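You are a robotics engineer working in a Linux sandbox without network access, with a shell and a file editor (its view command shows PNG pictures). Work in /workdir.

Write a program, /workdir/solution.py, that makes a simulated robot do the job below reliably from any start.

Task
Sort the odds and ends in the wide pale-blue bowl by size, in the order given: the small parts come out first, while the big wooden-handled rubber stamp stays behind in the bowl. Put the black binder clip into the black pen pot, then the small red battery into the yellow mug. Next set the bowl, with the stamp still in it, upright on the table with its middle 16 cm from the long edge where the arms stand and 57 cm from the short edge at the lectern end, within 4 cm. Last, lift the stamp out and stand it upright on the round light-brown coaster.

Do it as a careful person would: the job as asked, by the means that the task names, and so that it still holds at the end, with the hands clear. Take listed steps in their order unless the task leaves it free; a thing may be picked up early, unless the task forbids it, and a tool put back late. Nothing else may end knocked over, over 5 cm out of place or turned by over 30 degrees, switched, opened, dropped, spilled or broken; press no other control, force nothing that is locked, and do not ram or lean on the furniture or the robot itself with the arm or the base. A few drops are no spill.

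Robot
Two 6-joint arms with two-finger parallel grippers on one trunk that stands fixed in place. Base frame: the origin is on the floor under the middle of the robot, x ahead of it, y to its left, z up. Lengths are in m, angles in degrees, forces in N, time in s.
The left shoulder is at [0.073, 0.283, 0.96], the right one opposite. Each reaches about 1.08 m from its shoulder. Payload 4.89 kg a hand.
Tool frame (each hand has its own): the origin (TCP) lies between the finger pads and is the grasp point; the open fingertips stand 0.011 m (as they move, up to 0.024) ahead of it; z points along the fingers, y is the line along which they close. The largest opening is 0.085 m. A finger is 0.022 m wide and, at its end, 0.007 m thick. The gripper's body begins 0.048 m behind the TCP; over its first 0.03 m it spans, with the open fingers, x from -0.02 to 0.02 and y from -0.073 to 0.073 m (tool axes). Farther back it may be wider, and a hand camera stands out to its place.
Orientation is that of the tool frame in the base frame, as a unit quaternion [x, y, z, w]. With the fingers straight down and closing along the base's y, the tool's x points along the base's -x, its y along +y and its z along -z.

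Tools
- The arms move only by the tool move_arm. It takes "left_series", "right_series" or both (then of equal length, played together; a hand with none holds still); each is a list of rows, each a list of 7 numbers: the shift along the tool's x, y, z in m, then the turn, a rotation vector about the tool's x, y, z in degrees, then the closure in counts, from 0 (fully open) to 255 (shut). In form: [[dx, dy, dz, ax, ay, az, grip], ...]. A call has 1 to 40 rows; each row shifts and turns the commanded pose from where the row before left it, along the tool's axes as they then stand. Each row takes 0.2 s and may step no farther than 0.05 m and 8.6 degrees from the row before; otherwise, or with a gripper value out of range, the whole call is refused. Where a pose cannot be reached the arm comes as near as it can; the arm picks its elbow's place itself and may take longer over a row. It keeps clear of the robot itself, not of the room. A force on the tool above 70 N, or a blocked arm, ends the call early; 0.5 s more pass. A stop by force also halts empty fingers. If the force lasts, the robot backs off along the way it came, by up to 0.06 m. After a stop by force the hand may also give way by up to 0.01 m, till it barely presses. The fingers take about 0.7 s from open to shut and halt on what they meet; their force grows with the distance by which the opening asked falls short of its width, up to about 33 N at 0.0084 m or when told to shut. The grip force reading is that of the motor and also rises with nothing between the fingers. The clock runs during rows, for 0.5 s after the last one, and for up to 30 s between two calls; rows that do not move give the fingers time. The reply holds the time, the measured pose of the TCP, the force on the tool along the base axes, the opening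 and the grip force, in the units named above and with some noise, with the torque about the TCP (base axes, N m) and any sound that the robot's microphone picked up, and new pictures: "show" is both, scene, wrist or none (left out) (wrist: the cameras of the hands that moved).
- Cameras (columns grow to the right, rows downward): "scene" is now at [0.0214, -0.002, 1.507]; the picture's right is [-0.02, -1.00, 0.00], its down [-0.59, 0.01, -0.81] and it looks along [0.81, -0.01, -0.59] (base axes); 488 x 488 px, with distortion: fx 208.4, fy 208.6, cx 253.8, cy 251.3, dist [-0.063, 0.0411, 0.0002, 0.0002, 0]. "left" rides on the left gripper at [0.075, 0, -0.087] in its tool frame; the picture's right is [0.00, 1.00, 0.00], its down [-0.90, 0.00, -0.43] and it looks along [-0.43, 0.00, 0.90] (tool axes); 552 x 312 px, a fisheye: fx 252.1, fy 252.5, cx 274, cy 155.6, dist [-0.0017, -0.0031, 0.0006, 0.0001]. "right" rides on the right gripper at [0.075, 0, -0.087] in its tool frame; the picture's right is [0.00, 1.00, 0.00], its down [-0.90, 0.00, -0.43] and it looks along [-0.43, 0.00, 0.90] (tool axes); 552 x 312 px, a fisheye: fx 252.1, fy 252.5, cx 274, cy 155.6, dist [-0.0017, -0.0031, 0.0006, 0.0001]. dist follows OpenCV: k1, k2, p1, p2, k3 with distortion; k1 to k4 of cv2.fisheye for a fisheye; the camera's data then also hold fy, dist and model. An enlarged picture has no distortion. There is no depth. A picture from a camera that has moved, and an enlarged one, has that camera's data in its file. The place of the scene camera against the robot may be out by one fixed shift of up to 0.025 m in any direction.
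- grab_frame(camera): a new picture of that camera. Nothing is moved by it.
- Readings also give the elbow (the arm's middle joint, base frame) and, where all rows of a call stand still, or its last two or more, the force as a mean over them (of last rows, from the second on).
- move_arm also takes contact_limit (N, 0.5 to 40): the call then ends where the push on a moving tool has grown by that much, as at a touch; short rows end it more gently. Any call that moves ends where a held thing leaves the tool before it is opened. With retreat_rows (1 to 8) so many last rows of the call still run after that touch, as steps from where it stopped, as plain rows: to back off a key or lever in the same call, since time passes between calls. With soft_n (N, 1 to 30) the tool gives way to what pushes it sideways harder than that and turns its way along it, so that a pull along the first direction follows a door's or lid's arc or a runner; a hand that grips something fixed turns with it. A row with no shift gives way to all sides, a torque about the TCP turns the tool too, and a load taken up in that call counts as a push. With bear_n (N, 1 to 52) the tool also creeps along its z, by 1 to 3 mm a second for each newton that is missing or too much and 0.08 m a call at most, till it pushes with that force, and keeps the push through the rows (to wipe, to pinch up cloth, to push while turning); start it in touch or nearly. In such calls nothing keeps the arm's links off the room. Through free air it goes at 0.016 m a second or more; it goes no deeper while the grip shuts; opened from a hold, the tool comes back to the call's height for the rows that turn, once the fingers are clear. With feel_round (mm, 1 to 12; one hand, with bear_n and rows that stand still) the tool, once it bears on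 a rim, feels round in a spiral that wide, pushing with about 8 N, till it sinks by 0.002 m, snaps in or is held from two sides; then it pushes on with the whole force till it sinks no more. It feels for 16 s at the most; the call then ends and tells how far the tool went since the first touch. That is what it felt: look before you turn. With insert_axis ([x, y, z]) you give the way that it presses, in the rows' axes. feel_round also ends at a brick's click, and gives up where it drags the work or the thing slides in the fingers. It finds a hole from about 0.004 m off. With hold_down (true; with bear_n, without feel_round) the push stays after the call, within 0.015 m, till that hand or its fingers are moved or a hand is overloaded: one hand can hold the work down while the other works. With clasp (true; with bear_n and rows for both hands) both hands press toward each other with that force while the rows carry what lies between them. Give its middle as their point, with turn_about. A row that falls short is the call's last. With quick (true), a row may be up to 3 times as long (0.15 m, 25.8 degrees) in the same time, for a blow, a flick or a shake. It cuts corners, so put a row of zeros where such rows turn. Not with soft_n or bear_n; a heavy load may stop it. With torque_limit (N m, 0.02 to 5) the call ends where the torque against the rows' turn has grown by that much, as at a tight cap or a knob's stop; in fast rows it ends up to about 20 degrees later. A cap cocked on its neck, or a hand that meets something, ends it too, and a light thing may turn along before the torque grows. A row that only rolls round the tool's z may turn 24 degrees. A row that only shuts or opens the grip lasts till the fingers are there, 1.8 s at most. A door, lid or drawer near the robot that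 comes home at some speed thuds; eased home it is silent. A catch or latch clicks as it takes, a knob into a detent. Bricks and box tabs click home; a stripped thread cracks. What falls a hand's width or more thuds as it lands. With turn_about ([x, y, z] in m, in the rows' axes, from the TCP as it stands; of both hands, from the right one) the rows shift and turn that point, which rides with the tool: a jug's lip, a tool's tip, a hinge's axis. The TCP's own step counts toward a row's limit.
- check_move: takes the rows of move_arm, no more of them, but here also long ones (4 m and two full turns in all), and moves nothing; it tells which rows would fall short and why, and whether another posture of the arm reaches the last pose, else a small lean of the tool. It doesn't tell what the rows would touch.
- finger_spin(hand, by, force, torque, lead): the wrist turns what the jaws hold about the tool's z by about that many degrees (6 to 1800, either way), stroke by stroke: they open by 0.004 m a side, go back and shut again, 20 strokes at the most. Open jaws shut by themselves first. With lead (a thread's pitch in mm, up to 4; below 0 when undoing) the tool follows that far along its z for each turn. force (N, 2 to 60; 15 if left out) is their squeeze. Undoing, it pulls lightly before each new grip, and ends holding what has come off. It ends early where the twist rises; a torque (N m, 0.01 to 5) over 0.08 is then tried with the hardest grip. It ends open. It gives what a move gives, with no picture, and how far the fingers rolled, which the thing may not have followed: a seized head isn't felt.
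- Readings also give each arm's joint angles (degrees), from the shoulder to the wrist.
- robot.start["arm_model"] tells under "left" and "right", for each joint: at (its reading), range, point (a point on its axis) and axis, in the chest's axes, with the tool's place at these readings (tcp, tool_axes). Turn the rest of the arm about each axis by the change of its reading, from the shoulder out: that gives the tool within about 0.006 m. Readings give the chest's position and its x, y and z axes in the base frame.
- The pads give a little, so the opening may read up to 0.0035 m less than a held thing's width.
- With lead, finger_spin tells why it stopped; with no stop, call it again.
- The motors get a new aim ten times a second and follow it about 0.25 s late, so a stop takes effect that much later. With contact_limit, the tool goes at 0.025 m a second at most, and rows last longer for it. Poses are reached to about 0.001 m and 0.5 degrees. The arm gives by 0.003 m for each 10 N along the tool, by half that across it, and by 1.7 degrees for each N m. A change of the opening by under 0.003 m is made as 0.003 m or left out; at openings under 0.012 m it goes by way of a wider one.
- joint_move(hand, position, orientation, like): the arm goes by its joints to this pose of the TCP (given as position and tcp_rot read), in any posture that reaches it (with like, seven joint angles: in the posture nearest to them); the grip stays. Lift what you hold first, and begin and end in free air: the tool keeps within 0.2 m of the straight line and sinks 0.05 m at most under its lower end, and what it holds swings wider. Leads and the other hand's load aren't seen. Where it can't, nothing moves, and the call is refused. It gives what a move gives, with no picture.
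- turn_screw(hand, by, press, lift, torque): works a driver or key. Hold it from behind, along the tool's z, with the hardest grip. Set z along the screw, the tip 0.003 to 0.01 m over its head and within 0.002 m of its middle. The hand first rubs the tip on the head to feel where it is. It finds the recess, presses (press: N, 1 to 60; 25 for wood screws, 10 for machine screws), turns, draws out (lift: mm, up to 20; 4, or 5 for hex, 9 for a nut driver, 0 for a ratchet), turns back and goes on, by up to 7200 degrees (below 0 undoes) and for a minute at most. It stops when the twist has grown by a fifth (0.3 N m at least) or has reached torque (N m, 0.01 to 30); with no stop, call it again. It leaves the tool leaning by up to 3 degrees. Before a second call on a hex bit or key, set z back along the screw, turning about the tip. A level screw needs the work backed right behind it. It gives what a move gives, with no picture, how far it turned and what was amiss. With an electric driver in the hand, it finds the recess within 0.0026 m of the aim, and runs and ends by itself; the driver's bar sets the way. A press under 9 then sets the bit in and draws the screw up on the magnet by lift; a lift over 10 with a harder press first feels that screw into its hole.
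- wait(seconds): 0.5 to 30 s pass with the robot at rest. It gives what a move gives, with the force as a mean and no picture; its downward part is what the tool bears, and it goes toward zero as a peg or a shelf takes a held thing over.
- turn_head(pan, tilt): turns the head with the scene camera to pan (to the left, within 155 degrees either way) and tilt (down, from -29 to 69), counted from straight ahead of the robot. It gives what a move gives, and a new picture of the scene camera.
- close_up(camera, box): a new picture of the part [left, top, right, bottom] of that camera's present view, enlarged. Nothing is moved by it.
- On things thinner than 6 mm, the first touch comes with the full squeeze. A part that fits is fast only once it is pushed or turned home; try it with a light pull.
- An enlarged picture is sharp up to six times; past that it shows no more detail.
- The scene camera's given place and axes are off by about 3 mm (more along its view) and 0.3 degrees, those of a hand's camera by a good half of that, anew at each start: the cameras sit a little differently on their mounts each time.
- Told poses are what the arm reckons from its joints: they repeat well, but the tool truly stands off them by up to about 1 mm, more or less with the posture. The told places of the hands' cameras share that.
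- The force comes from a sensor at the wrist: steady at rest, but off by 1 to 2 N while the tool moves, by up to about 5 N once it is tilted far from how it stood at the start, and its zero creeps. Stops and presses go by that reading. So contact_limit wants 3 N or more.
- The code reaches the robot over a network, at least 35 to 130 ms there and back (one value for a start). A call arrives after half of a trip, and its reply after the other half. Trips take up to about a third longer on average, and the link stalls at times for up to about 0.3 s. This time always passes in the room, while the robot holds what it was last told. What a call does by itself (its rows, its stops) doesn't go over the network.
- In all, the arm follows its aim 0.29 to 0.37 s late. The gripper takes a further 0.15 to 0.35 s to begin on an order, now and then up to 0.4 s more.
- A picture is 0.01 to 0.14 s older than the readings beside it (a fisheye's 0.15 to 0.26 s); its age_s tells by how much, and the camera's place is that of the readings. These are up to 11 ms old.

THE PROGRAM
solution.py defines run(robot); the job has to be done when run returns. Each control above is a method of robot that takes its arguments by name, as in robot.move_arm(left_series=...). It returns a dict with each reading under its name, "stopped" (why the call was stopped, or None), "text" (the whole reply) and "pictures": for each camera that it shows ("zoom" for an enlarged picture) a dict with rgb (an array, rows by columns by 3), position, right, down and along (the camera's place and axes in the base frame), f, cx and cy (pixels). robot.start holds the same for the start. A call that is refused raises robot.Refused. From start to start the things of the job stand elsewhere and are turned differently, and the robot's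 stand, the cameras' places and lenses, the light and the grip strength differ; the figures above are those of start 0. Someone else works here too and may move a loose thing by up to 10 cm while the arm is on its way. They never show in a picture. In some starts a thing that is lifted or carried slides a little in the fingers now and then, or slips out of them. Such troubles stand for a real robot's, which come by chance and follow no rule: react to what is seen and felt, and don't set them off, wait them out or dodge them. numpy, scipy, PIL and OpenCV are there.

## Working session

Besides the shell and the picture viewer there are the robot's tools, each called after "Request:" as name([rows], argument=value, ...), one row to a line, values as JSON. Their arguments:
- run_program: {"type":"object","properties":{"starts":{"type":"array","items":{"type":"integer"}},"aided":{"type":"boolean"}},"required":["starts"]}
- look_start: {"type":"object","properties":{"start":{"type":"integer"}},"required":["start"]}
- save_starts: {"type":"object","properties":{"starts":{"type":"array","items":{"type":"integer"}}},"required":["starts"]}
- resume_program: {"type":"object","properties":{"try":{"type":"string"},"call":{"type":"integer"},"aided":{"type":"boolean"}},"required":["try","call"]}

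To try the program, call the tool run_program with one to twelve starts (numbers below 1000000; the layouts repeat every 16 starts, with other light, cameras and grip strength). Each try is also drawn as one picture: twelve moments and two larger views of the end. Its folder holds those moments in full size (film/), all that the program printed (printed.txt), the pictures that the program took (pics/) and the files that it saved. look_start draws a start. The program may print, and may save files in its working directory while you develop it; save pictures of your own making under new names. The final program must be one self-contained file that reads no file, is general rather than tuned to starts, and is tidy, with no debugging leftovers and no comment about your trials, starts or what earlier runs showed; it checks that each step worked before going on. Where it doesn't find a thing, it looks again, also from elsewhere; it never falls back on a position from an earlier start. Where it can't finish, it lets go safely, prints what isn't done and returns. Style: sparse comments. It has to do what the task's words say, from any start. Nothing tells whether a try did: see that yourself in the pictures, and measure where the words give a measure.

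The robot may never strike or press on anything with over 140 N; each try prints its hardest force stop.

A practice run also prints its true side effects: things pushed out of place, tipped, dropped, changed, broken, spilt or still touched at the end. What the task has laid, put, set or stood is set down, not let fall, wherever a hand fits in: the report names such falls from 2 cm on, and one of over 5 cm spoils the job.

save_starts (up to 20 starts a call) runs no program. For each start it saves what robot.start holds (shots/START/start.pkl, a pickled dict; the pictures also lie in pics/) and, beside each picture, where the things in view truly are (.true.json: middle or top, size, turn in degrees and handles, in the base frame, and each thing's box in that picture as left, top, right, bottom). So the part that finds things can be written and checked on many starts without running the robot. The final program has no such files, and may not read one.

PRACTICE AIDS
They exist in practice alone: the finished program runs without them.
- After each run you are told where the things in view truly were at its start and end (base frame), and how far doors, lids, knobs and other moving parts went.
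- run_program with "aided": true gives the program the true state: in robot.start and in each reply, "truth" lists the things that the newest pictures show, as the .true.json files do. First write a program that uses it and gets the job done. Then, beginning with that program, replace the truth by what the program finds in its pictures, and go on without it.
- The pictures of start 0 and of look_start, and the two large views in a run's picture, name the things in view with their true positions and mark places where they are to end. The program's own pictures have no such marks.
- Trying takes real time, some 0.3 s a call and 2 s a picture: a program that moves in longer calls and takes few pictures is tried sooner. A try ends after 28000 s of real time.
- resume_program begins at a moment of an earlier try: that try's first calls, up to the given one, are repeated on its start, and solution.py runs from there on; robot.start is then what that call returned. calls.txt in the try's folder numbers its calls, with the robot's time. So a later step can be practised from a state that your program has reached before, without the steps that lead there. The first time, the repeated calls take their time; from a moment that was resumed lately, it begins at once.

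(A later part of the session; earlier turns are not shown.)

```bash
cd /workdir && cat src/a_head* src/b_geom* src/e_arms*
```

```text
"""Sort the odds and ends in the bowl: clip to the pen pot, battery to the mug,
bowl to its place on the table, stamp upright on the coaster."""
import copy
import itertools
from collections import namedtuple

import cv2
import numpy as np
from scipy.spatial.transform import Rotation

MM = 0.001
TABLE_Z, TABLE_DEPTH = 0.75, 0.72
FROM_LONG_EDGE, FROM_SHORT_EDGE = 0.16, 0.57
X, Y, Z = np.eye(3)
DOWN = np.diag([-1.0, 1.0, -1.0])
SIDE = {"left": 1, "right": -1}
SHUT, WIDE_OPEN = 255, 0.0853
PARKING = np.array([0.42, 0.5, 1.1])
UPRIGHT = np.eye(3)
TARGET = {"clip": "pot", "battery": "mug", "bowl": "table", "stamp": "coaster"}

Pose = namedtuple("Pose", "p R")
Round = namedtuple("Round", "radius height inner foot floor")
ROUND = {
    "bowl": Round(0.0855, 0.064, 0.081, 0.068, 0.004),
    "pot": Round(0.041, 0.098, 0.037, 0.041, 0.004),
    "mug": Round(0.039, 0.095, 0.0345, 0.039, 0.007),
    "coaster": Round(0.050, 0.006, 0.0, 0.050, 0.006),
    "tall glass": Round(0.055, 0.160, 0.025, 0.055, 0.0),  # the glasses with a margin, as they are only to be avoided
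    "glass": Round(0.055, 0.130, 0.025, 0.055, 0.0),
}
# Rounded boxes (middle, half size of the core, radius) in mm, in each thing's own frame.
SOLID = {
    "clip": [((0, 0, 0), (14, 10, 6.5), 2), ((0, 25, 0), (5, 14, 1), 2)],
    "battery": [((0, 0, 0), (0, 19, 0), 7.2)],
    "stamp": [((0, 0, 9.5), (28, 12, 6.5), 3), ((0, 0, 30), (0, 0, 12), 8),
              ((0, 0, 47), (0, 0, 0), 11.5), ((0, 0, 61), (0, 0, 2), 15)],
}
KNOB = np.array([0, 0, 0.062])
# ---------------------------------------------------------------- geometry

def norm(v):
    return np.linalg.norm(v, axis=-1)


def unit(v):
    return v / np.maximum(norm(v), 1e-9)[..., None]


def dot(a, b):
    return (a * b).sum(-1)


def turn(axis, degrees):
    return Rotation.from_rotvec(np.radians(degrees)[..., None] * axis).as_matrix()


def heading(degrees):
    a = np.radians(degrees)
    return np.stack([np.cos(a), np.sin(a), 0 * a], -1)


def angle(a, b):
    return np.degrees(np.arccos(np.clip(dot(unit(a), unit(b)), -1, 1)))


def grid(*values):
    return [g.ravel().astype(float) for g in np.meshgrid(*values, indexing="ij")]


def frame(z, y):
    z = unit(z)
    y = unit(y - z * dot(y, z)[..., None])
    return np.stack([np.cross(y, z), y, z], -1)


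def swing(a, b):
    return turn(unit(np.cross(a, b)), angle(a, b))


def leaning(lean, toward):
    """Direction of the fingers when the hand leans back toward that heading."""
    a = np.radians(lean)[..., None]
    return -np.sin(a) * heading(toward) - np.cos(a) * Z


def apply(pose, points):
    return pose.p[..., None, :] + points @ np.swapaxes(pose.R, -1, -2)


def compose(a, b):
    return Pose(a.p + (a.R @ b.p[..., None])[..., 0], a.R @ b.R)


def inverse(a):
    back = np.swapaxes(a.R, -1, -2)
    return Pose(-(back @ a.p[..., None])[..., 0], back)


def shifted(pose, by):
    return Pose(pose.p + by, pose.R)


def pick_out(poses, i):
    return Pose(poses.p[i], poses.R[i])


def on_table(xy, height=0.0):
    return np.array([xy[0], xy[1], TABLE_Z + height])


def balls_of(boxes):
    balls = []
    for middle, half, radius in boxes:
        axes = [np.linspace(-h, h, 1 + int(np.ceil(2 * h / max(6, radius)))) for h in half]
        balls += [[*np.add(middle, c), radius] for c in itertools.product(*axes)]
    return np.array(balls) * MM


def ring(radius, z, n):
    return radius * heading(np.arange(n) * 360 / n) + z * Z


def thing_balls(name):
    if name in SOLID:
        return balls_of(SOLID[name])
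    shape = ROUND[name]
    rings = [ring(shape.foot + (shape.radius - shape.foot) * k - 0.003, 0.003 + k * (shape.height - 0.006), 32)
             for k in (0, 0.5, 1)]
    return np.column_stack([np.vstack(rings), np.full(96, 0.003)])


def link_angle(gap):
    return np.arccos((gap / 2 / MM - 5.6) / 57.5)


def tip_depth(gap):
    return (57.5 * np.sin(link_angle(gap)) - 33) * MM


def hand_balls(gap):
    """The gripper with its linkage and camera as balls (x, y, z, radius) in the tool frame."""
    g, tip, a = gap / 2 / MM, tip_depth(gap) / MM, link_angle(gap) - np.radians(57.3)
    knuckle = np.array([30.6 + 31.8 * np.cos(a), -83.5 + 31.8 * np.sin(a)])
    joint, heel = np.array([g + 7.6, tip - 44.5]), np.array([g + 25.6, tip - 51])
    boxes = [((0, g + 3.5, tip - 18.7), (7.5, 0, 15.2), 3.5), ((0, g + 10, tip - 25), (4, 0, 15), 3.5)]
    for start, end, n, half in ((heel, knuckle, 8, 7), (joint, heel, 3, 7), (joint, (13.2, -77.5), 8, 12)):
        boxes += [((0, *c), (half if k else 7, 0, 0), 6.1) for k, c in enumerate(np.linspace(start, end, n))]
    finger = balls_of(boxes)
    body = balls_of([((0, 0, -64), (0, 14, 0), 16), ((0, 0, -85), (0, 40, 0), 16), ((0, 0, -165), (0, 0, 28), 40),
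                     ((-44, 0, -104), (0, 7, 9), 13), ((82, 0, -102), (0, 4, 0), 24), ((55, 0, -117), (8, 0, 0), 14)])
    return np.vstack([finger, finger * [1, -1, 1, 1], body])


def with_load(gap, name, held):
    load = thing_balls(name)
    return np.vstack([hand_balls(gap), np.column_stack([apply(held, load[:, :3]), load[:, 3]])])


def lowest(pose, balls):
    return (apply(pose, balls[:, :3])[..., 2] - balls[:, 3]).min(-1)


def distance_to(name, pose, points):
    local = (points - pose.p) @ pose.R
    if name in SOLID:
        return np.min([norm(np.maximum(np.abs(local - np.array(middle) * MM) - np.array(half) * MM, 0)) - radius * MM
                       for middle, half, radius in SOLID[name]], 0)
    shape = ROUND[name]
    r, z = norm(local[..., :2]), local[..., 2]
    if name == "coaster":
        return np.hypot(np.maximum(r - shape.radius, 0), np.maximum(z - shape.height, 0))
    half = (shape.radius - shape.inner) / 2
    out, up = shape.radius - shape.foot, shape.height - half
    r = r - (shape.foot - half)
    k = np.clip((r * out + z * up) / (out * out + up * up), 0, 1)
    wall = np.hypot(r - k * out, z - k * up) - half
    if name == "mug":  # its handle may be on any side
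        handle = np.hypot(np.maximum(np.abs(r - 0.02) - 0.014, 0), np.maximum(np.abs(z - 0.055) - 0.026, 0)) - 0.007
        return np.minimum(wall, handle)
    return wall


def clearance(poses, balls, things):
    points = apply(poses, balls[:, :3])
    gaps = np.full(points.shape[:-1], 0.1)
    radii = np.broadcast_to(balls[:, 3], gaps.shape)
    for name, pose in things.items():
        near = norm(points - pose.p) < 0.17
        gaps[near] = np.minimum(gaps[near], distance_to(name, pose, points[near]) - radii[near])
    return gaps.min(-1)


Posture = namedtuple("Posture", "slack roll wrist")


def posture(hand, poses):
    """Reach to spare (m; below zero out of reach), the last joint's angle and points on the wrist's housings."""
    side = SIDE[hand]
    base = np.array([0.06, 0.42 * side, 0.96])
    x, z = poses.R[..., 0], poses.R[..., 2]
    centre = poses.p - 0.242 * z
    d = centre - base
    azimuth = np.degrees(np.arctan2(d[..., 1], d[..., 0]) + side * np.arcsin(0.134 / np.maximum(norm(d[..., :2]), 0.2)))
    across = heading(azimuth + 90)
    link = unit(np.cross(z, across))
    inner = centre - 0.1 * link
    outer = inner + side * 0.134 * across
    stretch = norm(outer - base)
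    roll = np.degrees(np.arctan2(dot(np.cross(-link, x), z), dot(-link, x)))
    slack = np.min([0.812 - stretch, stretch - 0.25, (168 - np.abs(roll)) * MM,
                    (62 - np.abs(angle(z, across) - 90)) * MM], 0)
    wrist = np.stack([centre, inner, (inner + outer) / 2, outer, inner - 0.02 * link, poses.p - 0.19 * z], -2)
    return Posture(slack, roll, wrist)


def wrist_height(hand, poses):
    return posture(hand, poses).wrist[..., 2].min(-1) - 0.055 - TABLE_Z


def wrist_clearance(hand, poses, things):
    points = posture(hand, poses).wrist
    gaps = [distance_to(name, pose, points).min(-1) - 0.055 for name, pose in things.items()]
    return np.min(gaps + [wrist_height(hand, poses)], 0)


def between(hand, a, b, steps):
    """Poses on the way from a to b; the hand rolls the way that its last joint allows."""
    k = np.asarray(steps, float)[:, None]
    p, z = a.p + k * (b.p - a.p), unit(a.R[:, 2] + k * (b.R[:, 2] - a.R[:, 2]))
    R = swing(a.R[:, 2], z) @ a.R
    carried = swing(a.R[:, 2], b.R[:, 2]) @ a.R
    twist = np.degrees(np.arctan2(carried[:, 1] @ b.R[:, 0], carried[:, 0] @ b.R[:, 0]))
    twist += 360 * np.round((posture(hand, b).roll - posture(hand, a).roll - twist) / 360)
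    return Pose(p, R @ turn(Z, k[:, 0] * twist))


def route(hand, corners, step=0.01, degrees=4.0):
    parts = []
    for a, b in zip(corners, corners[1:]):
        probe = between(hand, a, b, np.linspace(0, 1, 25)).R
        swept = np.degrees(Rotation.from_matrix(np.swapaxes(probe[:-1], 1, 2) @ probe[1:]).magnitude().max()) * 24
        n = int(np.ceil(max(norm(b.p - a.p) / step, swept / degrees, 1)))
        parts.append(between(hand, a, b, np.arange(1, n + 1) / n))
    return Pose(np.vstack([w.p for w in parts]), np.vstack([w.R for w in parts]))
# ---------------------------------------------------------------- the arms

Load = namedtuple("Load", "name held gap")


class Setback(Exception):
    """A step went amiss and can be tried again."""


class Lost(Setback):
    """The held thing has left the fingers, at the pose that is given."""


class Arms:
    def __init__(self, robot):
        self.robot, self.state = robot, robot.start
        self.grip = {hand: 0 for hand in SIDE}
        self.load = {hand: None for hand in SIDE}

    def pose(self, hand):
        return Pose(np.array(self.state[hand + "_position"], float),
                    Rotation.from_quat(self.state[hand + "_tcp_rot"]).as_matrix())

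    def gap(self, hand):
        return self.state[hand + "_finger_gap"]

    def balls(self, hand):
        load = self.load[hand]
        return with_load(self.gap(hand), load.name, load.held) if load else hand_balls(self.gap(hand))

    def send(self, hand, rows, **options):
        self.state = self.robot.move_arm(**{hand + "_series": rows}, **options)
        load, stopped = self.load[hand], self.state["stopped"]
        if load and (self.gap(hand) < 0.3 * load.gap or "left the tool" in (stopped or "")):
            self.load[hand] = None
            raise Lost(compose(self.pose(hand), load.held))
        return stopped

    def follow(self, hand, corners, step=0.04, degrees=8.0, **options):
        """Moves through the corners with soft ends; tells why it was stopped, if it was."""
        here = self.pose(hand)
        way = route(hand, [here, *corners], step / 8, degrees / 8)
        marks, n = [0], len(way.p)
        while marks[-1] < n:
            left = n - marks[-1]
            marks.append(marks[-1] + min(left, 8, 3 * len(marks), max(2, left // 2)))
        rows = []
        for i in marks[1:]:
            to = pick_out(way, i - 1)
            move = compose(inverse(here), to)
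            rows.append([*move.p.tolist(), *Rotation.from_matrix(move.R).as_rotvec(degrees=True).tolist(), self.grip[hand]])
            here = to
        if not options:
            rows.append([0.0] * 6 + [self.grip[hand]])
        for i in range(0, len(rows), 40):
            stopped = self.send(hand, rows[i:i + 40], **options)
            if stopped:
                return stopped
        return None

    def feel(self, hand, goal, limit=4.0):
        """Moves slowly to the goal; true if it touched something on the way."""
        return bool(self.follow(hand, [goal], 0.016, contact_limit=limit))

    def travel(self, hand, goal, things, heights=(HEADROOM, 0.2), step=0.04):
        for _ in range(3):
            here = self.pose(hand)
            off = norm(goal.p - here.p), Rotation.from_matrix(here.R.T @ goal.R).magnitude()
            if off[0] < 0.002 and off[1] < 0.015:
                return True
            near = off[0] < 0.07 and off[1] < 0.6
            corners = plan_route(hand, here, goal, self.balls(hand), things, (0.0, *heights) if near else heights)
            self.follow(hand, corners[1:], step)
        return norm(goal.p - self.pose(hand).p) < 0.004

    def open(self, hand, gap):
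        self.load[hand] = None
        self.grip[hand] = int(np.clip(round(SHUT * (1 - gap / WIDE_OPEN)), 0, SHUT))
        self.send(hand, [[0.0] * 6 + [self.grip[hand]]])

    def shut(self, hand, width):
        """Closes in small steps, so as not to flick the thing, and then with full force."""
        steps = range(self.grip[hand] + 11, int(SHUT * (1 - (width - 0.004) / WIDE_OPEN)), 11)
        counts = [c for c in steps if c < SHUT - 10]
        self.grip[hand] = SHUT
        self.send(hand, [[0.0] * 6 + [c] for c in counts + [SHUT] * 4])
```

```bash
cd /workdir && cat src/f_job* src/e_scout*
```

```text
# ---------------------------------------------------------------- the job

STEPS = {"clip": "the binder clip is not in the pen pot", "battery": "the battery is not in the mug",
         "bowl": "the bowl is not in its place", "stamp": "the stamp does not stand on the coaster"}
CARRYING = {"clip": ((0.12, 0.17), 0.04), "battery": ((0.12, 0.17), 0.04),  # heights to try, and the length of a row
            "bowl": ((0.03, 0.06, 0.125, 0.17), 0.02), "stamp": ((0.05, 0.085, 0.12, 0.17), 0.03)}
TRIES = 8


class Job:
    def __init__(self, robot):
        self.arms = Arms(robot)
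        self.scout = Scout(robot, self.arms)
        self.things = self.scout.things
        self.finished, self.missed = set(), []
        self.grasp = self.way_out = self.doubted = None

    def work(self):
        self.scout.survey()
        for name in [*STEPS, "bowl"]:
            self.see_to(name)

    def see_to(self, name):
        """Looks, and acts, until the thing is seen to be where it belongs."""
        if name not in self.finished:
            self.look_ahead(name)
        self.finished.discard(name)
        for attempt in range(TRIES + 1):
            self.locate(name)
            strayed = name == "bowl" and "stamp" not in self.finished and not self.scout.is_in("stamp", "bowl")
            if self.in_place(name) and not strayed:
                self.finished.add(name)
                return
            if attempt == TRIES:
                raise Stuck(f"the {name} could not be moved")
            if name == "stamp" and not self.in_place("bowl"):
                self.see_to("bowl")
            elif strayed:
                self.bring("stamp", "bowl")
            else:
                self.bring(name, TARGET[name])

    def goal(self):
        return apply(self.scout.table, np.array([[FROM_LONG_EDGE, -FROM_SHORT_EDGE, 0]]))[0]

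    def in_place(self, name):
        pose = self.things[name]
        if name == "bowl":
            return apart(pose.p, self.goal()) < 0.028
        if name == "stamp":
            return angle(pose.R[:, 2], Z) < 10 and apart(pose.p, self.things["coaster"].p) < 0.022
        return self.scout.is_in(name, TARGET[name])

    def hand_for(self, name):
        ends = [self.things[n].p for n in (name if name in self.things else "bowl", TARGET[name]) if n in self.things]
        return nearer_hand(np.mean(ends if len(ends) == 2 else [*ends, self.goal()], 0))

    def look_ahead(self, name):
        if name == "bowl":
            picture = self.scout.look(self.hand_for(name), self.goal(), 0.34, 0.22)
            for other in self.things.keys() & TARGET.values() - {"table"}:
                self.scout.notice(other, picture, self.things[other].p, 0.11)
        else:
            self.scout.find_round(self.hand_for(name), TARGET[name])

    def locate(self, name):
        hand = self.hand_for(name)
        if name != "bowl":
            self.scout.find_small(hand, name)
        elif "stamp" in self.finished:
            self.scout.find_round(hand, name)
        else:
            inside = self.scout.is_in("stamp", "bowl")
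            self.scout.find_small(hand, "stamp")
            if not inside:
                self.scout.find_round(hand, name)

    def placing(self, name, target, grasp, held):
        hand, yaws = grasp.hand, turn(Z, np.arange(0, 360, 10.0))
        if target in ("pot", "mug"):
            return plan_insertion(hand, grasp.hover, name, held, grasp.width, self.things, target)
        if target == "table":
            wanted = spread(disc(self.goal(), 0.02, 0.01), UPRIGHT[None])
            costs, rise = 250 * apart(wanted.p, self.goal()), 0.03
        elif target == "coaster":
            wanted = spread(on_table(self.things[target].p, ROUND[target].floor)[None], yaws)
            costs, rise = 0, 0.04
        else:
            floor = disc(on_table(self.things[target].p, ROUND[target].floor), 0.025, 0.025)
            wanted = lying(name, floor, yaws[::2] if name == "stamp" else yaws[::2] @ self.things[name].R)
            costs, rise = 0, 0.09
        return plan_setting(hand, name, held, grasp.gap, self.things, wanted, costs, rise)

    def choose(self, name, target):
        """The grasp that is best both for taking the thing and for putting it down."""
        first = self.hand_for(name)
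        for hand in sorted(SIDE, key=lambda other: other != first):
            best, most, planned = None, -np.inf, 0
            for grasp in plan_grasps(hand, name, self.things, 400, self.missed):
                place = self.placing(name, target, grasp, compose(inverse(grasp.pose), self.things[name]))
                if place and grasp.score + place.score > most:
                    best, most = grasp, grasp.score + place.score
                planned += 1
                if target in ("pot", "mug") and planned >= (3 if best else 8):
                    break
            if best:
                return best
        return None

    def bring(self, name, target):
        self.grasp = self.choose(name, target)
        if not self.grasp and name in SOLID and not self.scout.is_in(name, "bowl"):
            self.grasp, target = self.choose(name, "bowl"), "bowl"  # from there it can be taken anew, by either hand
        try:
            if self.grasp:
                self.take(name, self.grasp)
                self.deliver(name, target, self.grasp)
        except Lost as lost:
            self.fell(name, lost)
        except Setback:
            pass
        self.back_off()

    def fell(self, name, lost):
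        pose = lost.args[0]
        self.scout.put(name, Pose(on_table(pose.p), UPRIGHT if name == "bowl" else pose.R))

    def unmoved(self, hand, names):
        """Whether the hand, from where it is, sees the things where they were."""
        first = names[0]
        picture = self.scout.eyes.from_hand(hand, middle_of(first, self.things[first]), 0.1)
        for name in names:
            pose = self.things[name]
            fit = refine(LOOKS[name], [self.scout.clear_view(name, picture)], single(pose), 0.004, SLIDES)
            if not credible(name, fit, 0.7) or apart(fit.pose.p, pose.p) > (0.003 if name in SOLID else 0.005):
                return False
        return True

    def take(self, name, grasp):
        arms, hand, pose = self.arms, grasp.hand, self.things[name]
        arms.open(hand, grasp.gap)
        if not self.scout.go(hand, grasp.hover):
            self.missed.append(grasp.pose)
            raise Setback
        hidden = self.doubted is not None and norm(self.doubted.p - pose.p) < 0.002
        witnesses = (["bowl"] if self.scout.is_in(name, "bowl") else []) + ([] if hidden else [name])
        if witnesses and not self.unmoved(hand, witnesses):
            self.doubted = pose
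            raise Setback
        self.way_out = grasp.hover
        arms.feel(hand, grasp.pose)
        if norm(arms.pose(hand).p - grasp.pose.p) < 0.003:
            arms.shut(hand, grasp.width)
            if max(0.0015, 0.8 * grasp.width - 0.003) < arms.gap(hand) < grasp.width + 0.004:
                arms.load[hand] = Load(name, compose(inverse(arms.pose(hand)), pose), arms.gap(hand))
                lift = {"bowl": 0.03, "stamp": 0.085}.get(name)
                arms.follow(hand, [shifted(grasp.pose, lift * Z) if lift else grasp.hover], 0.02)
                self.way_out = None
                return
        self.missed.append(grasp.pose)
        raise Setback

    def deliver(self, name, target, grasp):
        hand = grasp.hand
        for _ in range(4):
            place = self.placing(name, target, grasp, self.arms.load[hand].held)
            if not place or not self.scout.go(hand, place.hover, *CARRYING[name]):
                return
            if target == "table" or self.unmoved(hand, [target]):
                if self.insert(grasp, place) if target in ("pot", "mug") else self.set_down(grasp, place.pose):
                    return
                self.arms.follow(hand, [place.hover], 0.02)
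            if target != "table":
                self.scout.find_round(hand, target)

    def insert(self, grasp, place):
        self.way_out = place.hover
        self.arms.feel(grasp.hand, place.pose, 3.0)
        if norm(self.arms.pose(grasp.hand).p - place.pose.p) > 0.012:
            return False
        self.release(grasp.hand, grasp.width + RELEASE)
        return True

    def set_down(self, grasp, pose):
        """Lowers the thing until it is borne; it may hang lower in the fingers than it did."""
        arms, hand, name = self.arms, grasp.hand, self.arms.load[grasp.hand].name
        for _ in range(4):
            before = arms.pose(hand).p[2]
            touched = arms.feel(hand, shifted(pose, -0.012 * Z), 3.5)
            now = arms.pose(hand).p[2]
            if not touched or now < pose.p[2] + 0.004 or before - now < 0.002:
                break
        if now > pose.p[2] + 0.034:
            return False
        self.way_out = withdrawn(name, arms.pose(hand), hand_balls(grasp.gap))
        self.release(hand, grasp.gap)
        return True

    def release(self, hand, gap):
        load = self.arms.load[hand]
        pose = compose(self.arms.pose(hand), load.held)
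        self.arms.open(hand, gap)
        self.scout.put(load.name, Pose(on_table(pose.p), UPRIGHT) if load.name == "bowl" else pose)

    def back_off(self):
        """Puts back what is still held, and takes the hand out of the way."""
        if not self.grasp:
            return
        grasp, hand = self.grasp, self.grasp.hand
        if self.arms.load[hand]:
            name = self.arms.load[hand].name
            try:
                self.scout.go(hand, shifted(grasp.pose, 0.03 * Z), *CARRYING[name])
                self.set_down(grasp, grasp.pose)
            except Lost as lost:
                self.fell(name, lost)
        if self.arms.grip[hand] == SHUT:
            self.arms.open(hand, grasp.gap)
        if self.way_out:
            self.arms.follow(hand, [self.way_out], 0.02)
        self.arms.open(hand, WIDE_OPEN)
        self.grasp = self.way_out = None


def run(robot):
    job = Job(robot)
    try:
        job.work()
    except (Stuck, robot.Refused) as trouble:
        print(f"Stopped: {trouble}.")
        job.back_off()
    for hand in SIDE:
        job.scout.park(hand)
    left = [text for name, text in STEPS.items() if name not in job.finished]
    print("Not done: " + "; ".join(left) + "." if left else "All done.")
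# ---------------------------------------------------------------- finding things

class Stuck(Exception):
    """The job cannot go on."""


class Scout:
    """Keeps track of where things are, by taking the hands' cameras to them."""

    def __init__(self, robot, arms):
        self.arms, self.eyes = arms, Eyes(robot, arms)
        self.things, self.table, self.unseen = {}, None, set(SOLID)

    def obstacles(self, hand):
        load = self.arms.load[hand]
        return without(self.things, load.name, *self.within(load.name)) if load else self.things

    def is_in(self, name, vessel):
        return (name in self.things and vessel in self.things
                and apart(middle_of(name, self.things[name]), self.things[vessel].p) < ROUND[vessel].radius - 0.004)

    def within(self, vessel):
        return [name for name in SOLID if vessel in ROUND and self.is_in(name, vessel)]

    def put(self, name, pose):
        for inside in self.within(name):
            self.things[inside] = compose(compose(pose, inverse(self.things[name])), self.things[inside])
        self.things[name] = pose

    def park(self, hand):
        return self.arms.travel(hand, Pose(PARKING * [1, SIDE[hand], 1], DOWN), self.obstacles(hand))

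    def go(self, hand, pose, heights=(HEADROOM, 0.2), step=0.04):
        for other in SIDE.keys() - {hand}:
            self.park(other)
        return self.arms.travel(hand, pose, self.obstacles(hand), heights, step)

    def look(self, hand, target, distance, radius, **wishes):
        """A picture of the target by that hand, or by the other if it is out of reach and nothing is held."""
        for hand in [hand] if self.arms.load[hand] else sorted(SIDE, key=lambda other: other != hand):
            pose = plan_view(hand, self.arms.pose(hand), self.obstacles(hand), target, distance, self.arms.balls(hand), **wishes)
            if pose is not None:
                self.go(hand, pose)
                return self.eyes.from_hand(hand, target, radius)
        return None

    def look_again(self, first, target, radius, **wishes):
        other = self.look(first.hand, target, 0.22, radius, unlike=[unit(target - first.position)], **wishes)
        return [first, other] if other else [first]

    def on_top(self, points, margin=0.0):
        x, y = np.moveaxis(apply(inverse(self.table), points)[..., :2], -1, 0)
        return (x > margin) & (x < TABLE_DEPTH - margin) & (y < -margin)

    def sweep(self, hand, first):
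        """Wide views of the table, outward from the first place."""
        x, y = grid(np.arange(0.1, 0.6, 0.2), np.arange(-1.5, -0.05, 0.2))
        places = apply(self.table, np.column_stack([x, y, 0 * x]))
        for place in [on_table(first), *places[np.argsort(apart(places, first))]]:
            picture = self.look(hand if self.arms.load[hand] else nearer_hand(place), place, 0.34, 0.18)
            if picture:
                yield picture, place

    def survey(self):
        for hand in SIDE:
            self.park(hand)
        self.find_table()
        self.park("left")
        targets = [apply(self.table, np.array([[0.3, y, 0]]))[0] for y in (-0.35, -0.75, -1.15)]
        pictures = self.eyes.from_head(targets, 0.33)
        for name in ("bowl", "mug", "pot", "coaster", "tall glass", "glass"):
            fits = [fit_round(name, picture, target, 0.4, self.on_top) for picture, target in zip(pictures, targets)]
            fits = [fit for fit in fits if credible(name, fit)]
            if fits:
                pose = self.things[name] = max(fits, key=merit).pose
                pictures = [picture.masked(apply(pose, LOOKS[name].lines.at * 1.08)) for picture in pictures]

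    def find_table(self):
        """Measures the table's near corner at the lectern end, which is to the robot's left."""
        for xy in ((0.62, 0.76), (0.62, 0.6), (0.5, 0.9), (0.75, 0.9), (0.45, 0.65)):
            corner = self.look("left", on_table(xy), 0.42, 0.32)
            fit = fit_table([corner], on_table(xy)) if corner else None
            if credible("table", fit):
                edge = self.look("left", apply(fit.pose, np.array([[0.03, -FROM_SHORT_EDGE, 0]]))[0], 0.42, 0.32)
                fit = refine(LOOKS["table"], [corner, edge] if edge else [corner], single(fit.pose), 0.008, RESTS, 0.001)
                if credible("table", fit):
                    self.table = fit.pose
                    return
        raise Stuck("the corner of the table is not to be seen")

    def notice(self, name, picture, middle, radius):
        fit = fit_round(name, self.clear_view(name, picture), middle, radius, self.on_top) if picture else None
        if credible(name, fit):
            self.put(name, fit.pose)
        return credible(name, fit)

    def clear_view(self, name, picture):
        if name == "coaster":
            for other in self.things.keys() & {"bowl", "pot", "mug"}:
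                picture = picture.masked(apply(self.things[other], LOOKS[other].lines.at))
        return picture

    def find_round(self, hand, name):
        """Returns a close picture from above, with the thing in its middle."""
        def close_look():
            for _ in range(3):
                aim = self.things[name].p
                picture = self.look(hand, aim + 0.6 * ROUND[name].height * Z, 0.22, ROUND[name].radius + 0.035)
                if not self.notice(name, picture, aim, 0.11):
                    break
                if apart(self.things[name].p, aim) < 0.025:
                    return picture
            return None

        picture = close_look() if name in self.things else None
        if picture:
            return picture
        for wide, place in self.sweep(hand, self.things[name].p if name in self.things else self.arms.pose(hand).p):
            picture = self.notice(name, wide, place, 0.2) and close_look()
            if picture:
                return picture
        raise Stuck(f"the {name} is not to be seen")

    def look_into_bowl(self, hand, wanted):
        """Finds the bowl and, of the wanted things, those that are in it."""
        for _ in range(3):
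            above = self.find_round(hand, "bowl")
            bowl, fresh = self.things["bowl"], self.eyes.error[above.hand] is None
            pictures = self.look_again(above, bowl.p + 0.03 * Z, 0.1, reverse=fresh)
            if fresh and len(pictures) == 2 and pictures[1].hand == above.hand:
                self.eyes.calibrate(above.hand, pictures, bowl)
            fits = [refine(LOOKS["bowl"], [picture], single(bowl), 0.004, SLIDES) for picture in pictures]
            if credible("bowl", fits[-1]) and apart(fits[0].pose.p, fits[-1].pose.p) < 0.008:
                break
        self.put("bowl", Pose(np.mean([fit.pose.p for fit in fits], 0), UPRIGHT))
        rim = self.things["bowl"].p + ring(ROUND["bowl"].inner, ROUND["bowl"].height, 24)
        inside, found = [picture.masked(rim, keep=True) for picture in pictures], []
        for name in wanted:
            fit = fit_small(name, pictures if name == "stamp" else inside, self.things, self.things["bowl"].p, 0.066)
            if credible(name, fit):
                self.things[name] = fit.pose
                self.unseen.discard(name)
                found.append(name)
        return found

    def look_into(self, hand, name, vessel):
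        """Whether the thing is in the pot or the mug."""
        picture, shape = self.find_round(hand, vessel), ROUND[vessel]
        at = self.things[vessel].p
        floor = picture.masked(at + ring(shape.inner - 0.003, shape.floor, 24), keep=True)
        fit = fit_small(name, [floor], self.things, at, 0.03)
        if credible(name, fit, 0.75):
            self.things[name] = shifted(fit.pose, (at - middle_of(name, fit.pose)) * [1, 1, 0])
        return credible(name, fit, 0.75)

    def look_at(self, hand, name, place):
        """Whether the thing lies or stands in the open near this place."""
        above = self.look(hand, place + 0.02 * Z, 0.22, 0.085)
        if above:
            fit = fit_small(name, self.look_again(above, place + 0.02 * Z, 0.085), self.things, place, 0.055)
            if credible(name, fit, 1.2 if name == "stamp" else 1.05):
                self.things[name] = fit.pose
                return True
        return False

    def find_small(self, hand, name):
        """Looks where the thing was last known to be, and from there outward."""
        if name not in self.things:
            self.things[name] = self.things.get("bowl", self.arms.pose(hand))
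        last = on_table(middle_of(name, self.things[name]))
        others = sorted({*self.within("bowl"), *self.unseen} - {name})

        def in_vessel(vessel):
            if vessel == "bowl":
                return name in self.look_into_bowl(hand, [name, *others])
            if vessel == "coaster":
                self.find_round(hand, vessel)
                return self.look_at(hand, name, self.things[vessel].p)
            return self.look_into(hand, name, vessel)

        homes = [vessel for vessel in (TARGET[name], "bowl") if vessel in self.things]
        near = [vessel for vessel in homes if apart(last, self.things[vessel].p) < ROUND[vessel].radius + 0.04]
        del self.things[name]
        if any(in_vessel(vessel) for vessel in near):
            return
        for n, (picture, place) in enumerate(self.sweep(hand, last)):
            for spot in spots_like(name, picture, self.things, place, 0.17, self.on_top):
                if self.look_at(picture.hand, name, spot):
                    return
            if n == 0 and any(in_vessel(vessel) for vessel in homes):
                return
        raise Stuck(f"the {name} is not to be seen")
```

```bash
cd /workdir && cat src/c_vision* src/c_match* src/e_eyes*
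```

```text
# ---------------------------------------------------------------- pictures

def ramp(x, zero, one):
    return np.clip((x - zero) / (one - zero), 0, 1)


def colour_maps(rgb):
    r, g, b = np.moveaxis(cv2.GaussianBlur(rgb, (0, 0), 1.2) + 4, -1, 0)
    light, redness, warmth = (r + g + b) / 3, np.log(r / g), np.log(g / b)
    tan = ramp(g - b, 12, 26)
    return {"floor": tan, "top": 1 - tan,
            "wood": tan * ramp(warmth, 0.95, 0.65) * ramp(redness, 0.55, 0.35),
            "red": ramp(redness, 0.35, 0.65) * ramp(r, 45, 75),
            "yellow": ramp(warmth, 0.45, 0.8) * ramp(redness, 0.5, 0.3) * ramp(g, 35, 60),
            "blue": ramp(light, 60, 110) * ramp(r - b, 26, 2),
            "pale": ramp(light, 85, 135) * ramp(r - b, 50, 26),
            "black": ramp(light, 175, 110) * ramp(redness, 0.3, 0.13)}


def edge_map(rgb):
    """Thin edges as vectors at twice their angle, so that clutter cancels when it is blurred."""
    image = np.log(cv2.GaussianBlur(rgb, (0, 0), 1.2) + 25)
    dx, dy = cv2.Sobel(image, -1, 1, 0, scale=1 / 8), cv2.Sobel(image, -1, 0, 1, scale=1 / 8)
    cos, sin = (dx * dx - dy * dy).mean(-1), (2 * dx * dy).mean(-1)
    power = np.hypot(cos, sin) + 1e-12
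    normal = np.arctan2(sin, cos) / 2
    nx, ny = np.cos(normal), np.sin(normal)
    v, u = np.indices(power.shape, np.float32)
    crest = np.all([power >= cv2.remap(power, u + k * nx, v + k * ny, cv2.INTER_LINEAR) for k in (-1, 1)], 0)
    weight = crest * np.tanh(np.maximum(np.sqrt(power) - 0.003, 0) / 0.025) / np.maximum(np.abs(nx), np.abs(ny))
    return np.dstack([cos, sin]) * (-weight / power)[..., None]


class Picture:
    """An enlarged, and so undistorted, picture; the hidden balls block its view."""

    def __init__(self, data, hidden=()):
        self.position, self.f = np.array(data["position"], float), data["f"]
        self.lens = np.array([[self.f, 0, data["cx"]], [0, self.f, data["cy"]], [0, 0, 1]]) @ np.array(
            [data["right"], data["down"], data["along"]])
        self.hand = self.tool = None
        self.rgb = data["rgb"].astype(np.float32)
        self.colours, self.edges, self.blurred = colour_maps(self.rgb), edge_map(self.rgb), {}
        self.free = np.ones(self.rgb.shape[:2], np.float32)
        for ball in hidden:
            u, v, depth = self.lens @ (ball[:3] - self.position)
            if depth > 0.02:
                radius = self.f * (ball[3] + 0.002) * norm(ball[:3] - self.position) / depth ** 2
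                cv2.circle(self.free, (int(u / depth), int(v / depth)), int(radius), 0, -1)

    def project(self, points):
        h = ((points - self.position) @ self.lens.T).astype(np.float32)
        return h[..., :2] / np.maximum(h[..., 2:], 0.01)

    def shows(self, points):
        pixels = self.project(points)
        return ((pixels > 0) & (pixels < self.free.shape[::-1])).all(-1)

    def masked(self, points, keep=False):
        """A copy in which what lies within the outline of these points is left out, or is all that is kept."""
        inside = np.zeros_like(self.free)
        cv2.fillConvexPoly(inside, cv2.convexHull(np.clip(self.project(points), -9999, 9999).astype(np.int32)), 1)
        other = copy.copy(self)
        other.free, other.blurred = self.free * (inside if keep else 1 - inside), {}
        return other

    def sample(self, kind, sigma, u, v):
        """Values of the blurred edges or of a colour at these pixels, and how free the view is there."""
        sigma = 2 ** (round(2 * np.log2(np.clip(sigma, 1, 32))) / 2)
        if (kind, sigma) not in self.blurred:
            if kind == "edges":
                field = cv2.GaussianBlur(self.edges * self.free[..., None], (0, 0), sigma) * np.float32(sigma * 2.5)
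                field /= np.maximum(norm(field), 1)[..., None]
            else:
                field = cv2.GaussianBlur(self.colours[kind], (0, 0), sigma) * self.free
            self.blurred[kind, sigma] = np.dstack([field, self.free])
        return np.moveaxis(cv2.remap(self.blurred[kind, sigma], u, v, cv2.INTER_LINEAR), -1, 0)


# ---------------------------------------------------------------- what the things look like

Lines = namedtuple("Lines", "at along left right kind")
Patch = namedtuple("Patch", "colour at normal")
Looks = namedtuple("Looks", "lines patches")
SMOOTH, RIDGE, GROOVE, WIRE = range(4)


def strokes(starts, ends, left, right, kinds, step):
    counts = np.round(norm(ends - starts) / step + 0.3).astype(int)
    i = np.repeat(np.arange(len(counts)), counts)
    k = (np.arange(len(i)) - (np.cumsum(counts) - counts)[i] + 0.5) / counts[i]
    return Lines(starts[i] + k[:, None] * (ends - starts)[i], unit(ends - starts)[i], left[i], right[i], kinds[i])


def loft(section, profile, colours, step, axes=np.eye(3)):
    """A solid of scaled copies of the section, at the (scale, height) steps of the profile; all in mm."""
    section = np.array(section, float)
    rings = np.array([np.column_stack([section * scale, np.full(len(section), z)]) for scale, z in profile]) @ axes * MM
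    ahead = np.roll(rings, -1, 1)
    normal = unit(np.cross(unit(ahead[1:] - rings[:-1]), unit(rings[1:] - ahead[:-1])))
    middle = (rings[1:] + rings[:-1] + ahead[1:] + ahead[:-1]) / 4
    joins = [(rings[1:-1], ahead[1:-1], normal[:-1], normal[1:], middle[1:] - middle[:-1]),
             (rings[:-1], rings[1:], np.roll(normal, 1, 1), normal, middle - np.roll(middle, 1, 1))]
    starts, ends, left, right, across = (np.vstack([a.reshape(-1, 3) for a in both]) for both in zip(*joins))
    bend = angle(left, right)
    kinds = np.where(bend < 35, SMOOTH, np.where(dot(left, across) < 0, RIDGE, GROOVE))
    keep = (bend > 1) & ((kinds != SMOOTH) | (dot(left, across) < 0))
    patches = []
    for band, colour in enumerate(colours):
        if colour:
            low, high = (rings[band] + ahead[band]) / 2, (rings[band + 1] + ahead[band + 1]) / 2
            spots = strokes(low, high, normal[band], normal[band], np.zeros(len(low)), 2 * step * MM)
            patches.append(Patch(colour, spots.at, spots.left))
    return Looks(strokes(starts[keep], ends[keep], left[keep], right[keep], kinds[keep], step * MM), patches)


def wire(points, step):
    p = np.array(points) * MM
    return Looks(strokes(p[:-1], p[1:], 0 * p, 0 * p, np.full(len(p), WIRE), step * MM), [])


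def joined(*parts):
    patches = [patch for part in parts for patch in part.patches]
    merged = [Patch(colour, *(np.vstack(a) for a in zip(*(p[1:] for p in patches if p.colour == colour))))
              for colour in sorted({p.colour for p in patches})]
    return Looks(Lines(*(np.concatenate(a) for a in zip(*(part.lines for part in parts)))), merged)


def circle(n):
    return ring(1, 0, n)[:, :2]


LOOP = [(-6, 16, -4), (-6, 36, -3), (-3, 40.6, -3), (3, 40.6, -3), (6, 36, -3), (6, 16, -4)]
EDGES = np.array([(0, -0.7, 0), (0, 0, 0), (0.5, 0, 0)])  # of the table, from its near corner at the lectern end


def table_corner():
    edges = wire(EDGES / MM, 8).lines
    inward, up = np.cross(edges.along, Z), np.tile(Z, (len(edges.at), 1))
    return Looks(edges, [Patch("top", edges.at + 0.012 * inward, up), Patch("floor", edges.at - 0.025 * inward, up)])


LOOKS = {
    "table": table_corner(),
    "bowl": joined(loft(circle(48), [(0, 0), (69, 0), (86, 63.5), (76.5, 33.75), (67, 4), (0, 4)],
                        [None, "blue", "blue"], 11)),
    "pot": joined(loft(circle(32), [(38.4, 94), (38.4, 90), (40.7, 90), (40.7, 98), (38.4, 98), (38.4, 94)],
                       [None, None, "black"], 8),
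                  loft(circle(32), [(0, 0), (41, 0), (41, 10.5), (38.7, 10.5), (38.7, 4), (0, 4)],
                       [None, "black", None, None, "black"], 8)),
    "mug": joined(loft(circle(32), [(0, 0), (39, 0), (39.2, 95), (35.3, 95), (35.2, 75), (34.5, 6), (0, 6)],
                       [None, "yellow", None, "pale"], 8)),
    "coaster": joined(loft(circle(32), [(0, 0), (50, 0), (50, 6), (0, 6)], [None, None, "wood"], 10)),
    "glass": joined(loft(circle(32), [(0, 0), (29, 0), (31.5, 120), (0, 120)], [], 6)),
    "tall glass": joined(loft(circle(32), [(0, 0), (29, 0), (31.5, 150), (0, 150)], [], 6)),
    "stamp": joined(loft([(31, -14.8), (31, 14.8), (-31, 14.8), (-31, -14.8)], [(0, 1.5), (1, 1.5), (1, 19), (0, 19)],
                         [None, "wood", "wood"], 3),
                    loft(circle(16), [(8.5, 19), (6.5, 32), (15.3, 59), (14.8, 69), (6, 77.5), (0, 77.5)], ["wood"] * 5, 4)),
    "battery": joined(loft(circle(16), [(0, -24.5), (6.9, -24.5), (6.9, 13), (6.9, 23.3), (0, 23.3)],
                           [None, "red", "pale"], 2, np.array([Z, X, Y]))),
    "clip": joined(loft([(-12.2, -8.3), (3.8, -8.3), (9.6, -3.5), (5.3, 4.5), (-9, 8.3)],
                        [(0, -15.8), (1, -15.8), (1, 15.8), (0, 15.8)],
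                        ["black"] * 3, 2, np.array([Y, Z, X])), wire(LOOP, 2)),
}
# ---------------------------------------------------------------- matching

Fit = namedtuple("Fit", "pose outline colour")
SLIDES, RESTS, FLOATS, FREE = np.array([[1, 1, 0, 0, 0, 0], [1, 1, 0, 0, 0, 1], [1, 1, 1, 0, 0, 0], [1] * 6])


def match(looks, pictures, poses, blur, stride=1):
    """How well outline and colours, each from 0 to 1, agree with the pictures at each of these poses."""
    lines = Lines(*(a[::stride] for a in looks.lines))
    sums = np.zeros((1 + len(looks.patches), 3, len(poses.p)))
    for picture in pictures:
        eye = ((picture.position - poses.p)[:, None] @ poses.R)[:, 0]
        lens = (picture.lens @ poses.R).astype(np.float32)
        origin = ((poses.p - picture.position) @ picture.lens.T).astype(np.float32)
        sigma = blur * picture.f / np.median(norm(eye))

        def facing(at, normal):
            return eye @ normal.T > dot(at, normal)

        def imaged(vectors):
            return (lens.reshape(-1, 3) @ vectors.T.astype(np.float32)).reshape(len(lens), 3, -1).swapaxes(0, 1)

        def pixels(at):
            u, v, depth = imaged(at) + origin.T[..., None]
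            depth = np.maximum(depth, 0.01)
            return u / depth, v / depth

        left, right = facing(lines.at, lines.left), facing(lines.at, lines.right)
        shown = np.choose(lines.kind, [left != right, left | right, left & right, True])
        some = shown.any(0)
        u, v = pixels(lines.at[some])
        du, dv, dz = imaged(lines.along[some])
        du, dv = du - u * dz, dv - v * dz
        length = np.hypot(du, dv) + 1e-3
        cos, sin, free = picture.sample("edges", sigma, u, v)
        weight = shown[:, some] * length / picture.f
        agree = (cos * (du * du - dv * dv) + sin * 2 * du * dv) / length ** 2
        sums[0] += (weight * agree * free).sum(1), (weight * free).sum(1), weight.sum(1)
        for total, patch in zip(sums[1:], looks.patches):
            at, normal = patch.at[::stride], patch.normal[::stride]
            weight = np.maximum(eye @ normal.T - dot(at, normal), 0) / norm(eye)[:, None]
            value, free = picture.sample(patch.colour, sigma / 2, *pixels(at))
            total += (weight * value).sum(1), (weight * free).sum(1), weight.sum(1)
    outline = sums[0, 0] / np.maximum(sums[0, 1], 0.5 * sums[0, 2] + 1e-6)
    value, free, whole = sums[1:].sum(0)
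    return Fit(poses, outline, value / np.maximum(free, 0.5 * whole + 1e-6))


def merit(fit):
    return fit.outline + fit.colour


def refine(looks, pictures, poses, step, freedom, finest=0.0004):
    """Climbs from each of the poses, in steps that shrink with the blur; returns the best fit."""
    random, at = np.random.default_rng(0), looks.lines.at
    pivot = (at.min(0) + at.max(0)) / 2
    size, tries = norm(at - pivot).mean(), 10 * freedom.sum()
    while True:
        for reach in (0.7, 0.5, 0.35, 0.25)[:2 + freedom.sum() // 3]:
            n = len(poses.p)
            moves = random.normal(size=(n, tries, 6)) * freedom * step * reach * random.uniform(0.2, 1.3, (n, tries, 1))
            moves[:, 0] = 0
            R = Rotation.from_rotvec(moves[..., 3:].reshape(-1, 3) / size).as_matrix().reshape(n, tries, 3, 3) @ poses.R[:, None]
            p = (poses.p + poses.R @ pivot)[:, None] + moves[..., :3] - R @ pivot
            tried = Pose(p.reshape(-1, 3), R.reshape(-1, 3, 3))
            fits = match(looks, pictures, tried, 0.7 * step)
            score = merit(fits)
            best = score.reshape(n, tries).argmax(1) + np.arange(n) * tries
            poses = pick_out(tried, best)
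        best = best[np.argsort(-score[best])]
        if step <= finest:
            return Fit(pick_out(tried, best[0]), fits.outline[best[0]], fits.colour[best[0]])
        poses, step = pick_out(tried, best[:max(2, 2 * n // 3)]), max(step / 2, finest)


def search(looks, pictures, poses, step, freedom, keep=8, finest=0.0004):
    """Refines the likeliest of many poses that lie about a step apart."""
    stride = 1 + 2 * (len(looks.lines.at) // 200)
    score = np.concatenate([merit(match(looks, pictures, pick_out(poses, slice(i, i + 2000)), 0.7 * step, stride))
                            for i in range(0, len(poses.p), 2000)])
    likely = pick_out(poses, np.argsort(-score)[:60 * keep])
    chosen, left = [], np.ones(len(likely.p), bool)
    while left.any() and len(chosen) < keep:
        i = left.argmax()
        chosen.append(i)
        left &= (norm(likely.p - likely.p[i]) > 2.5 * step) | (np.abs(likely.R - likely.R[i]).max((1, 2)) > 0.45)
    return refine(looks, pictures, pick_out(likely, chosen), step, freedom, finest)


def spread(places, turns):
    return Pose(np.repeat(places, len(turns), 0), np.tile(turns, (len(places), 1, 1)))


def disc(middle, radius, step):
    x, y = grid(*[np.arange(-radius, radius + step / 2, step)] * 2)
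    return middle + np.column_stack([x, y, 0 * x])[np.hypot(x, y) <= radius]


def single(pose):
    return Pose(pose.p[None], pose.R[None])


def resting(name):
    """The ways in which a small thing lies still on a level floor."""
    tips = {"clip": [UPRIGHT, turn(X, 101.0)], "battery": [UPRIGHT], "stamp": [UPRIGHT, turn(X, 90.0)]}[name]
    return np.array([turn(Z, yaw) @ tip for tip in tips for yaw in np.arange(0, 360, 15.0)])


def any_way(name):
    axis, spins = {"clip": (Y, range(0, 180, 30)), "battery": (Y, [0]), "stamp": (Z, range(0, 180, 30))}[name]
    rise, yaw, spin = grid(range(-20, 81, 20) if name != "battery" else range(-80, 81, 20), range(0, 360, 20), spins)
    return swing(axis + 1e-3, leaning(rise + 90, yaw)) @ turn(axis, spin)


def lying(name, places, turns, lift=0.0):
    """Poses with the thing's middle over the places and its lowest point on them."""
    balls = thing_balls(name)
    middle = turns @ balls[:, :3].mean(0) * [1, 1, 0]
    offsets = (lift - lowest(Pose(0 * middle, turns), balls))[:, None] * Z - middle
    poses = spread(places, turns)
    return shifted(poses, np.tile(offsets, (len(places), 1)))


def middle_of(name, pose):
    return apply(pose, thing_balls(name)[:, :3]).mean(0)


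LEAST = {"table": (0.35, 0.65), "bowl": (0.28, 0.55), "pot": (0.38, 0.5), "mug": (0.25, 0.55), "coaster": (0.3, 0.7),
         "tall glass": (0.45, 0), "glass": (0.45, 0), "clip": (0.38, 0.5), "battery": (0.3, 0.42), "stamp": (0.22, 0.75)}


def credible(name, fit, share=1.0):
    return fit is not None and fit.outline >= share * LEAST[name][0] and fit.colour >= share * LEAST[name][1]


def fit_round(name, picture, middle, radius, allowed):
    places = disc(on_table(middle), radius, 0.008)
    places = places[picture.shows(places + ROUND[name].height / 2 * Z) & allowed(places)]
    return search(LOOKS[name], [picture], spread(places, UPRIGHT[None]), 0.008, SLIDES, 12) if len(places) else None


def fit_table(pictures, middle):
    poses = spread(disc(middle, 0.3, 0.015), turn(Z, np.arange(-12, 12.1, 2.0)))
    return search(LOOKS["table"], pictures, poses, 0.015, RESTS, finest=0.001)


def floor_spots(things, middle, radius, step):
    spots = disc(middle, radius, step)
    return np.column_stack([spots[:, :2], floor_under(things, spots)])


def spots_like(name, picture, things, middle, radius, allowed):
    """Up to three places in the open that are worth a closer look."""
    for vessel in things.keys() & {"bowl", "pot", "mug"}:
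        picture = picture.masked(apply(things[vessel], LOOKS[vessel].lines.at))
    places = floor_spots(things, middle, radius, 0.007)
    places = places[picture.shows(places) & allowed(places)]
    for _ in range(3):
        if len(places):
            fit = search(LOOKS[name], [picture], lying(name, places, resting(name)), 0.005, RESTS, 24)
            spot = on_table(middle_of(name, fit.pose))
            places = places[apart(places, spot) > 0.05]
            if credible(name, fit, 0.75):
                yield spot


def fit_small(name, pictures, things, middle, radius):
    """The thing lying level on whatever is there, unless a leaning pose fits clearly better."""
    looks = LOOKS[name]
    level = search(looks, pictures, lying(name, floor_spots(things, middle, radius, 0.005), resting(name)), 0.004, RESTS, 12)
    near = floor_spots(things, middle_of(name, level.pose), 0.024, 0.008)
    leaning_fit = search(looks, pictures, lying(name, np.vstack([near, near + 0.01 * Z]), any_way(name)), 0.006, FREE, 12)
    sunk = lowest(leaning_fit.pose, thing_balls(name)) < TABLE_Z - 0.004
    better = merit(leaning_fit) > merit(level) + 0.1 and leaning_fit.outline > level.outline
    return leaning_fit if better and not sunk else level
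# ---------------------------------------------------------------- the eyes

def camera_pose(view):
    return Pose(np.array(view["position"], float), np.column_stack([view["right"], view["down"], view["along"]]))


class Eyes:
    def __init__(self, robot, arms):
        self.robot, self.arms = robot, arms
        self.views = dict(robot.start["pictures"])
        self.mount = {hand: compose(inverse(arms.pose(hand)), camera_pose(self.views[hand])) for hand in SIDE}
        self.error = {hand: None for hand in SIDE}

    def zoom(self, camera, where, target, radius):
        view = self.views[camera]
        size = np.array(view["rgb"].shape[1::-1])
        ray = (target - where.p) @ where.R
        spot = unit(ray[:2]) * np.radians(angle(ray, Z)) if camera in SIDE else ray[:2] / ray[2]
        middle = np.clip(view["f"] * spot + [view["cx"], view["cy"]], 20, size - 20)
        half = np.clip(view["f"] * radius / norm(ray), 46, 190)
        box = np.clip([middle - half, middle + half], 0, size)
        return self.robot.close_up(camera=camera, box=box.astype(int).ravel().tolist())["pictures"]["zoom"]

    def from_head(self, targets, radius):
        self.views["scene"] = self.robot.turn_head(pan=0, tilt=42)["pictures"]["scene"]
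        return [Picture(self.zoom("scene", camera_pose(self.views["scene"]), target, radius)) for target in targets]

    def from_hand(self, hand, target, radius):
        pose, balls = self.arms.pose(hand), self.arms.balls(hand)
        picture = Picture(self.zoom(hand, compose(pose, self.mount[hand]), target, radius),
                          np.column_stack([apply(pose, balls[:, :3]), balls[:, 3]]))
        picture.hand, picture.tool = hand, pose.R
        if self.error[hand] is not None:
            picture.position += pose.R @ self.error[hand]
        return picture

    def calibrate(self, hand, pictures, bowl):
        """Finds how far the camera sits off its told place, from views of the bowl with the hand turned round."""
        fits = [refine(LOOKS["bowl"], [picture], single(bowl), 0.008, FLOATS) for picture in pictures]
        system = np.vstack([np.hstack([-picture.tool, UPRIGHT[:, :2]]) for picture in pictures] + [0.2 * np.eye(3, 5)])
        seen = np.concatenate([fit.pose.p - bowl.p for fit in fits] + [np.zeros(3)])
        solution = np.linalg.lstsq(system, seen, rcond=None)[0]
        if all(credible("bowl", fit) for fit in fits) and norm(solution[:3]) < 0.008 and norm(system @ solution - seen) < 0.004:
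            self.error[hand] = solution[:3]
            for picture in pictures:
                picture.position += picture.tool @ solution[:3]
```

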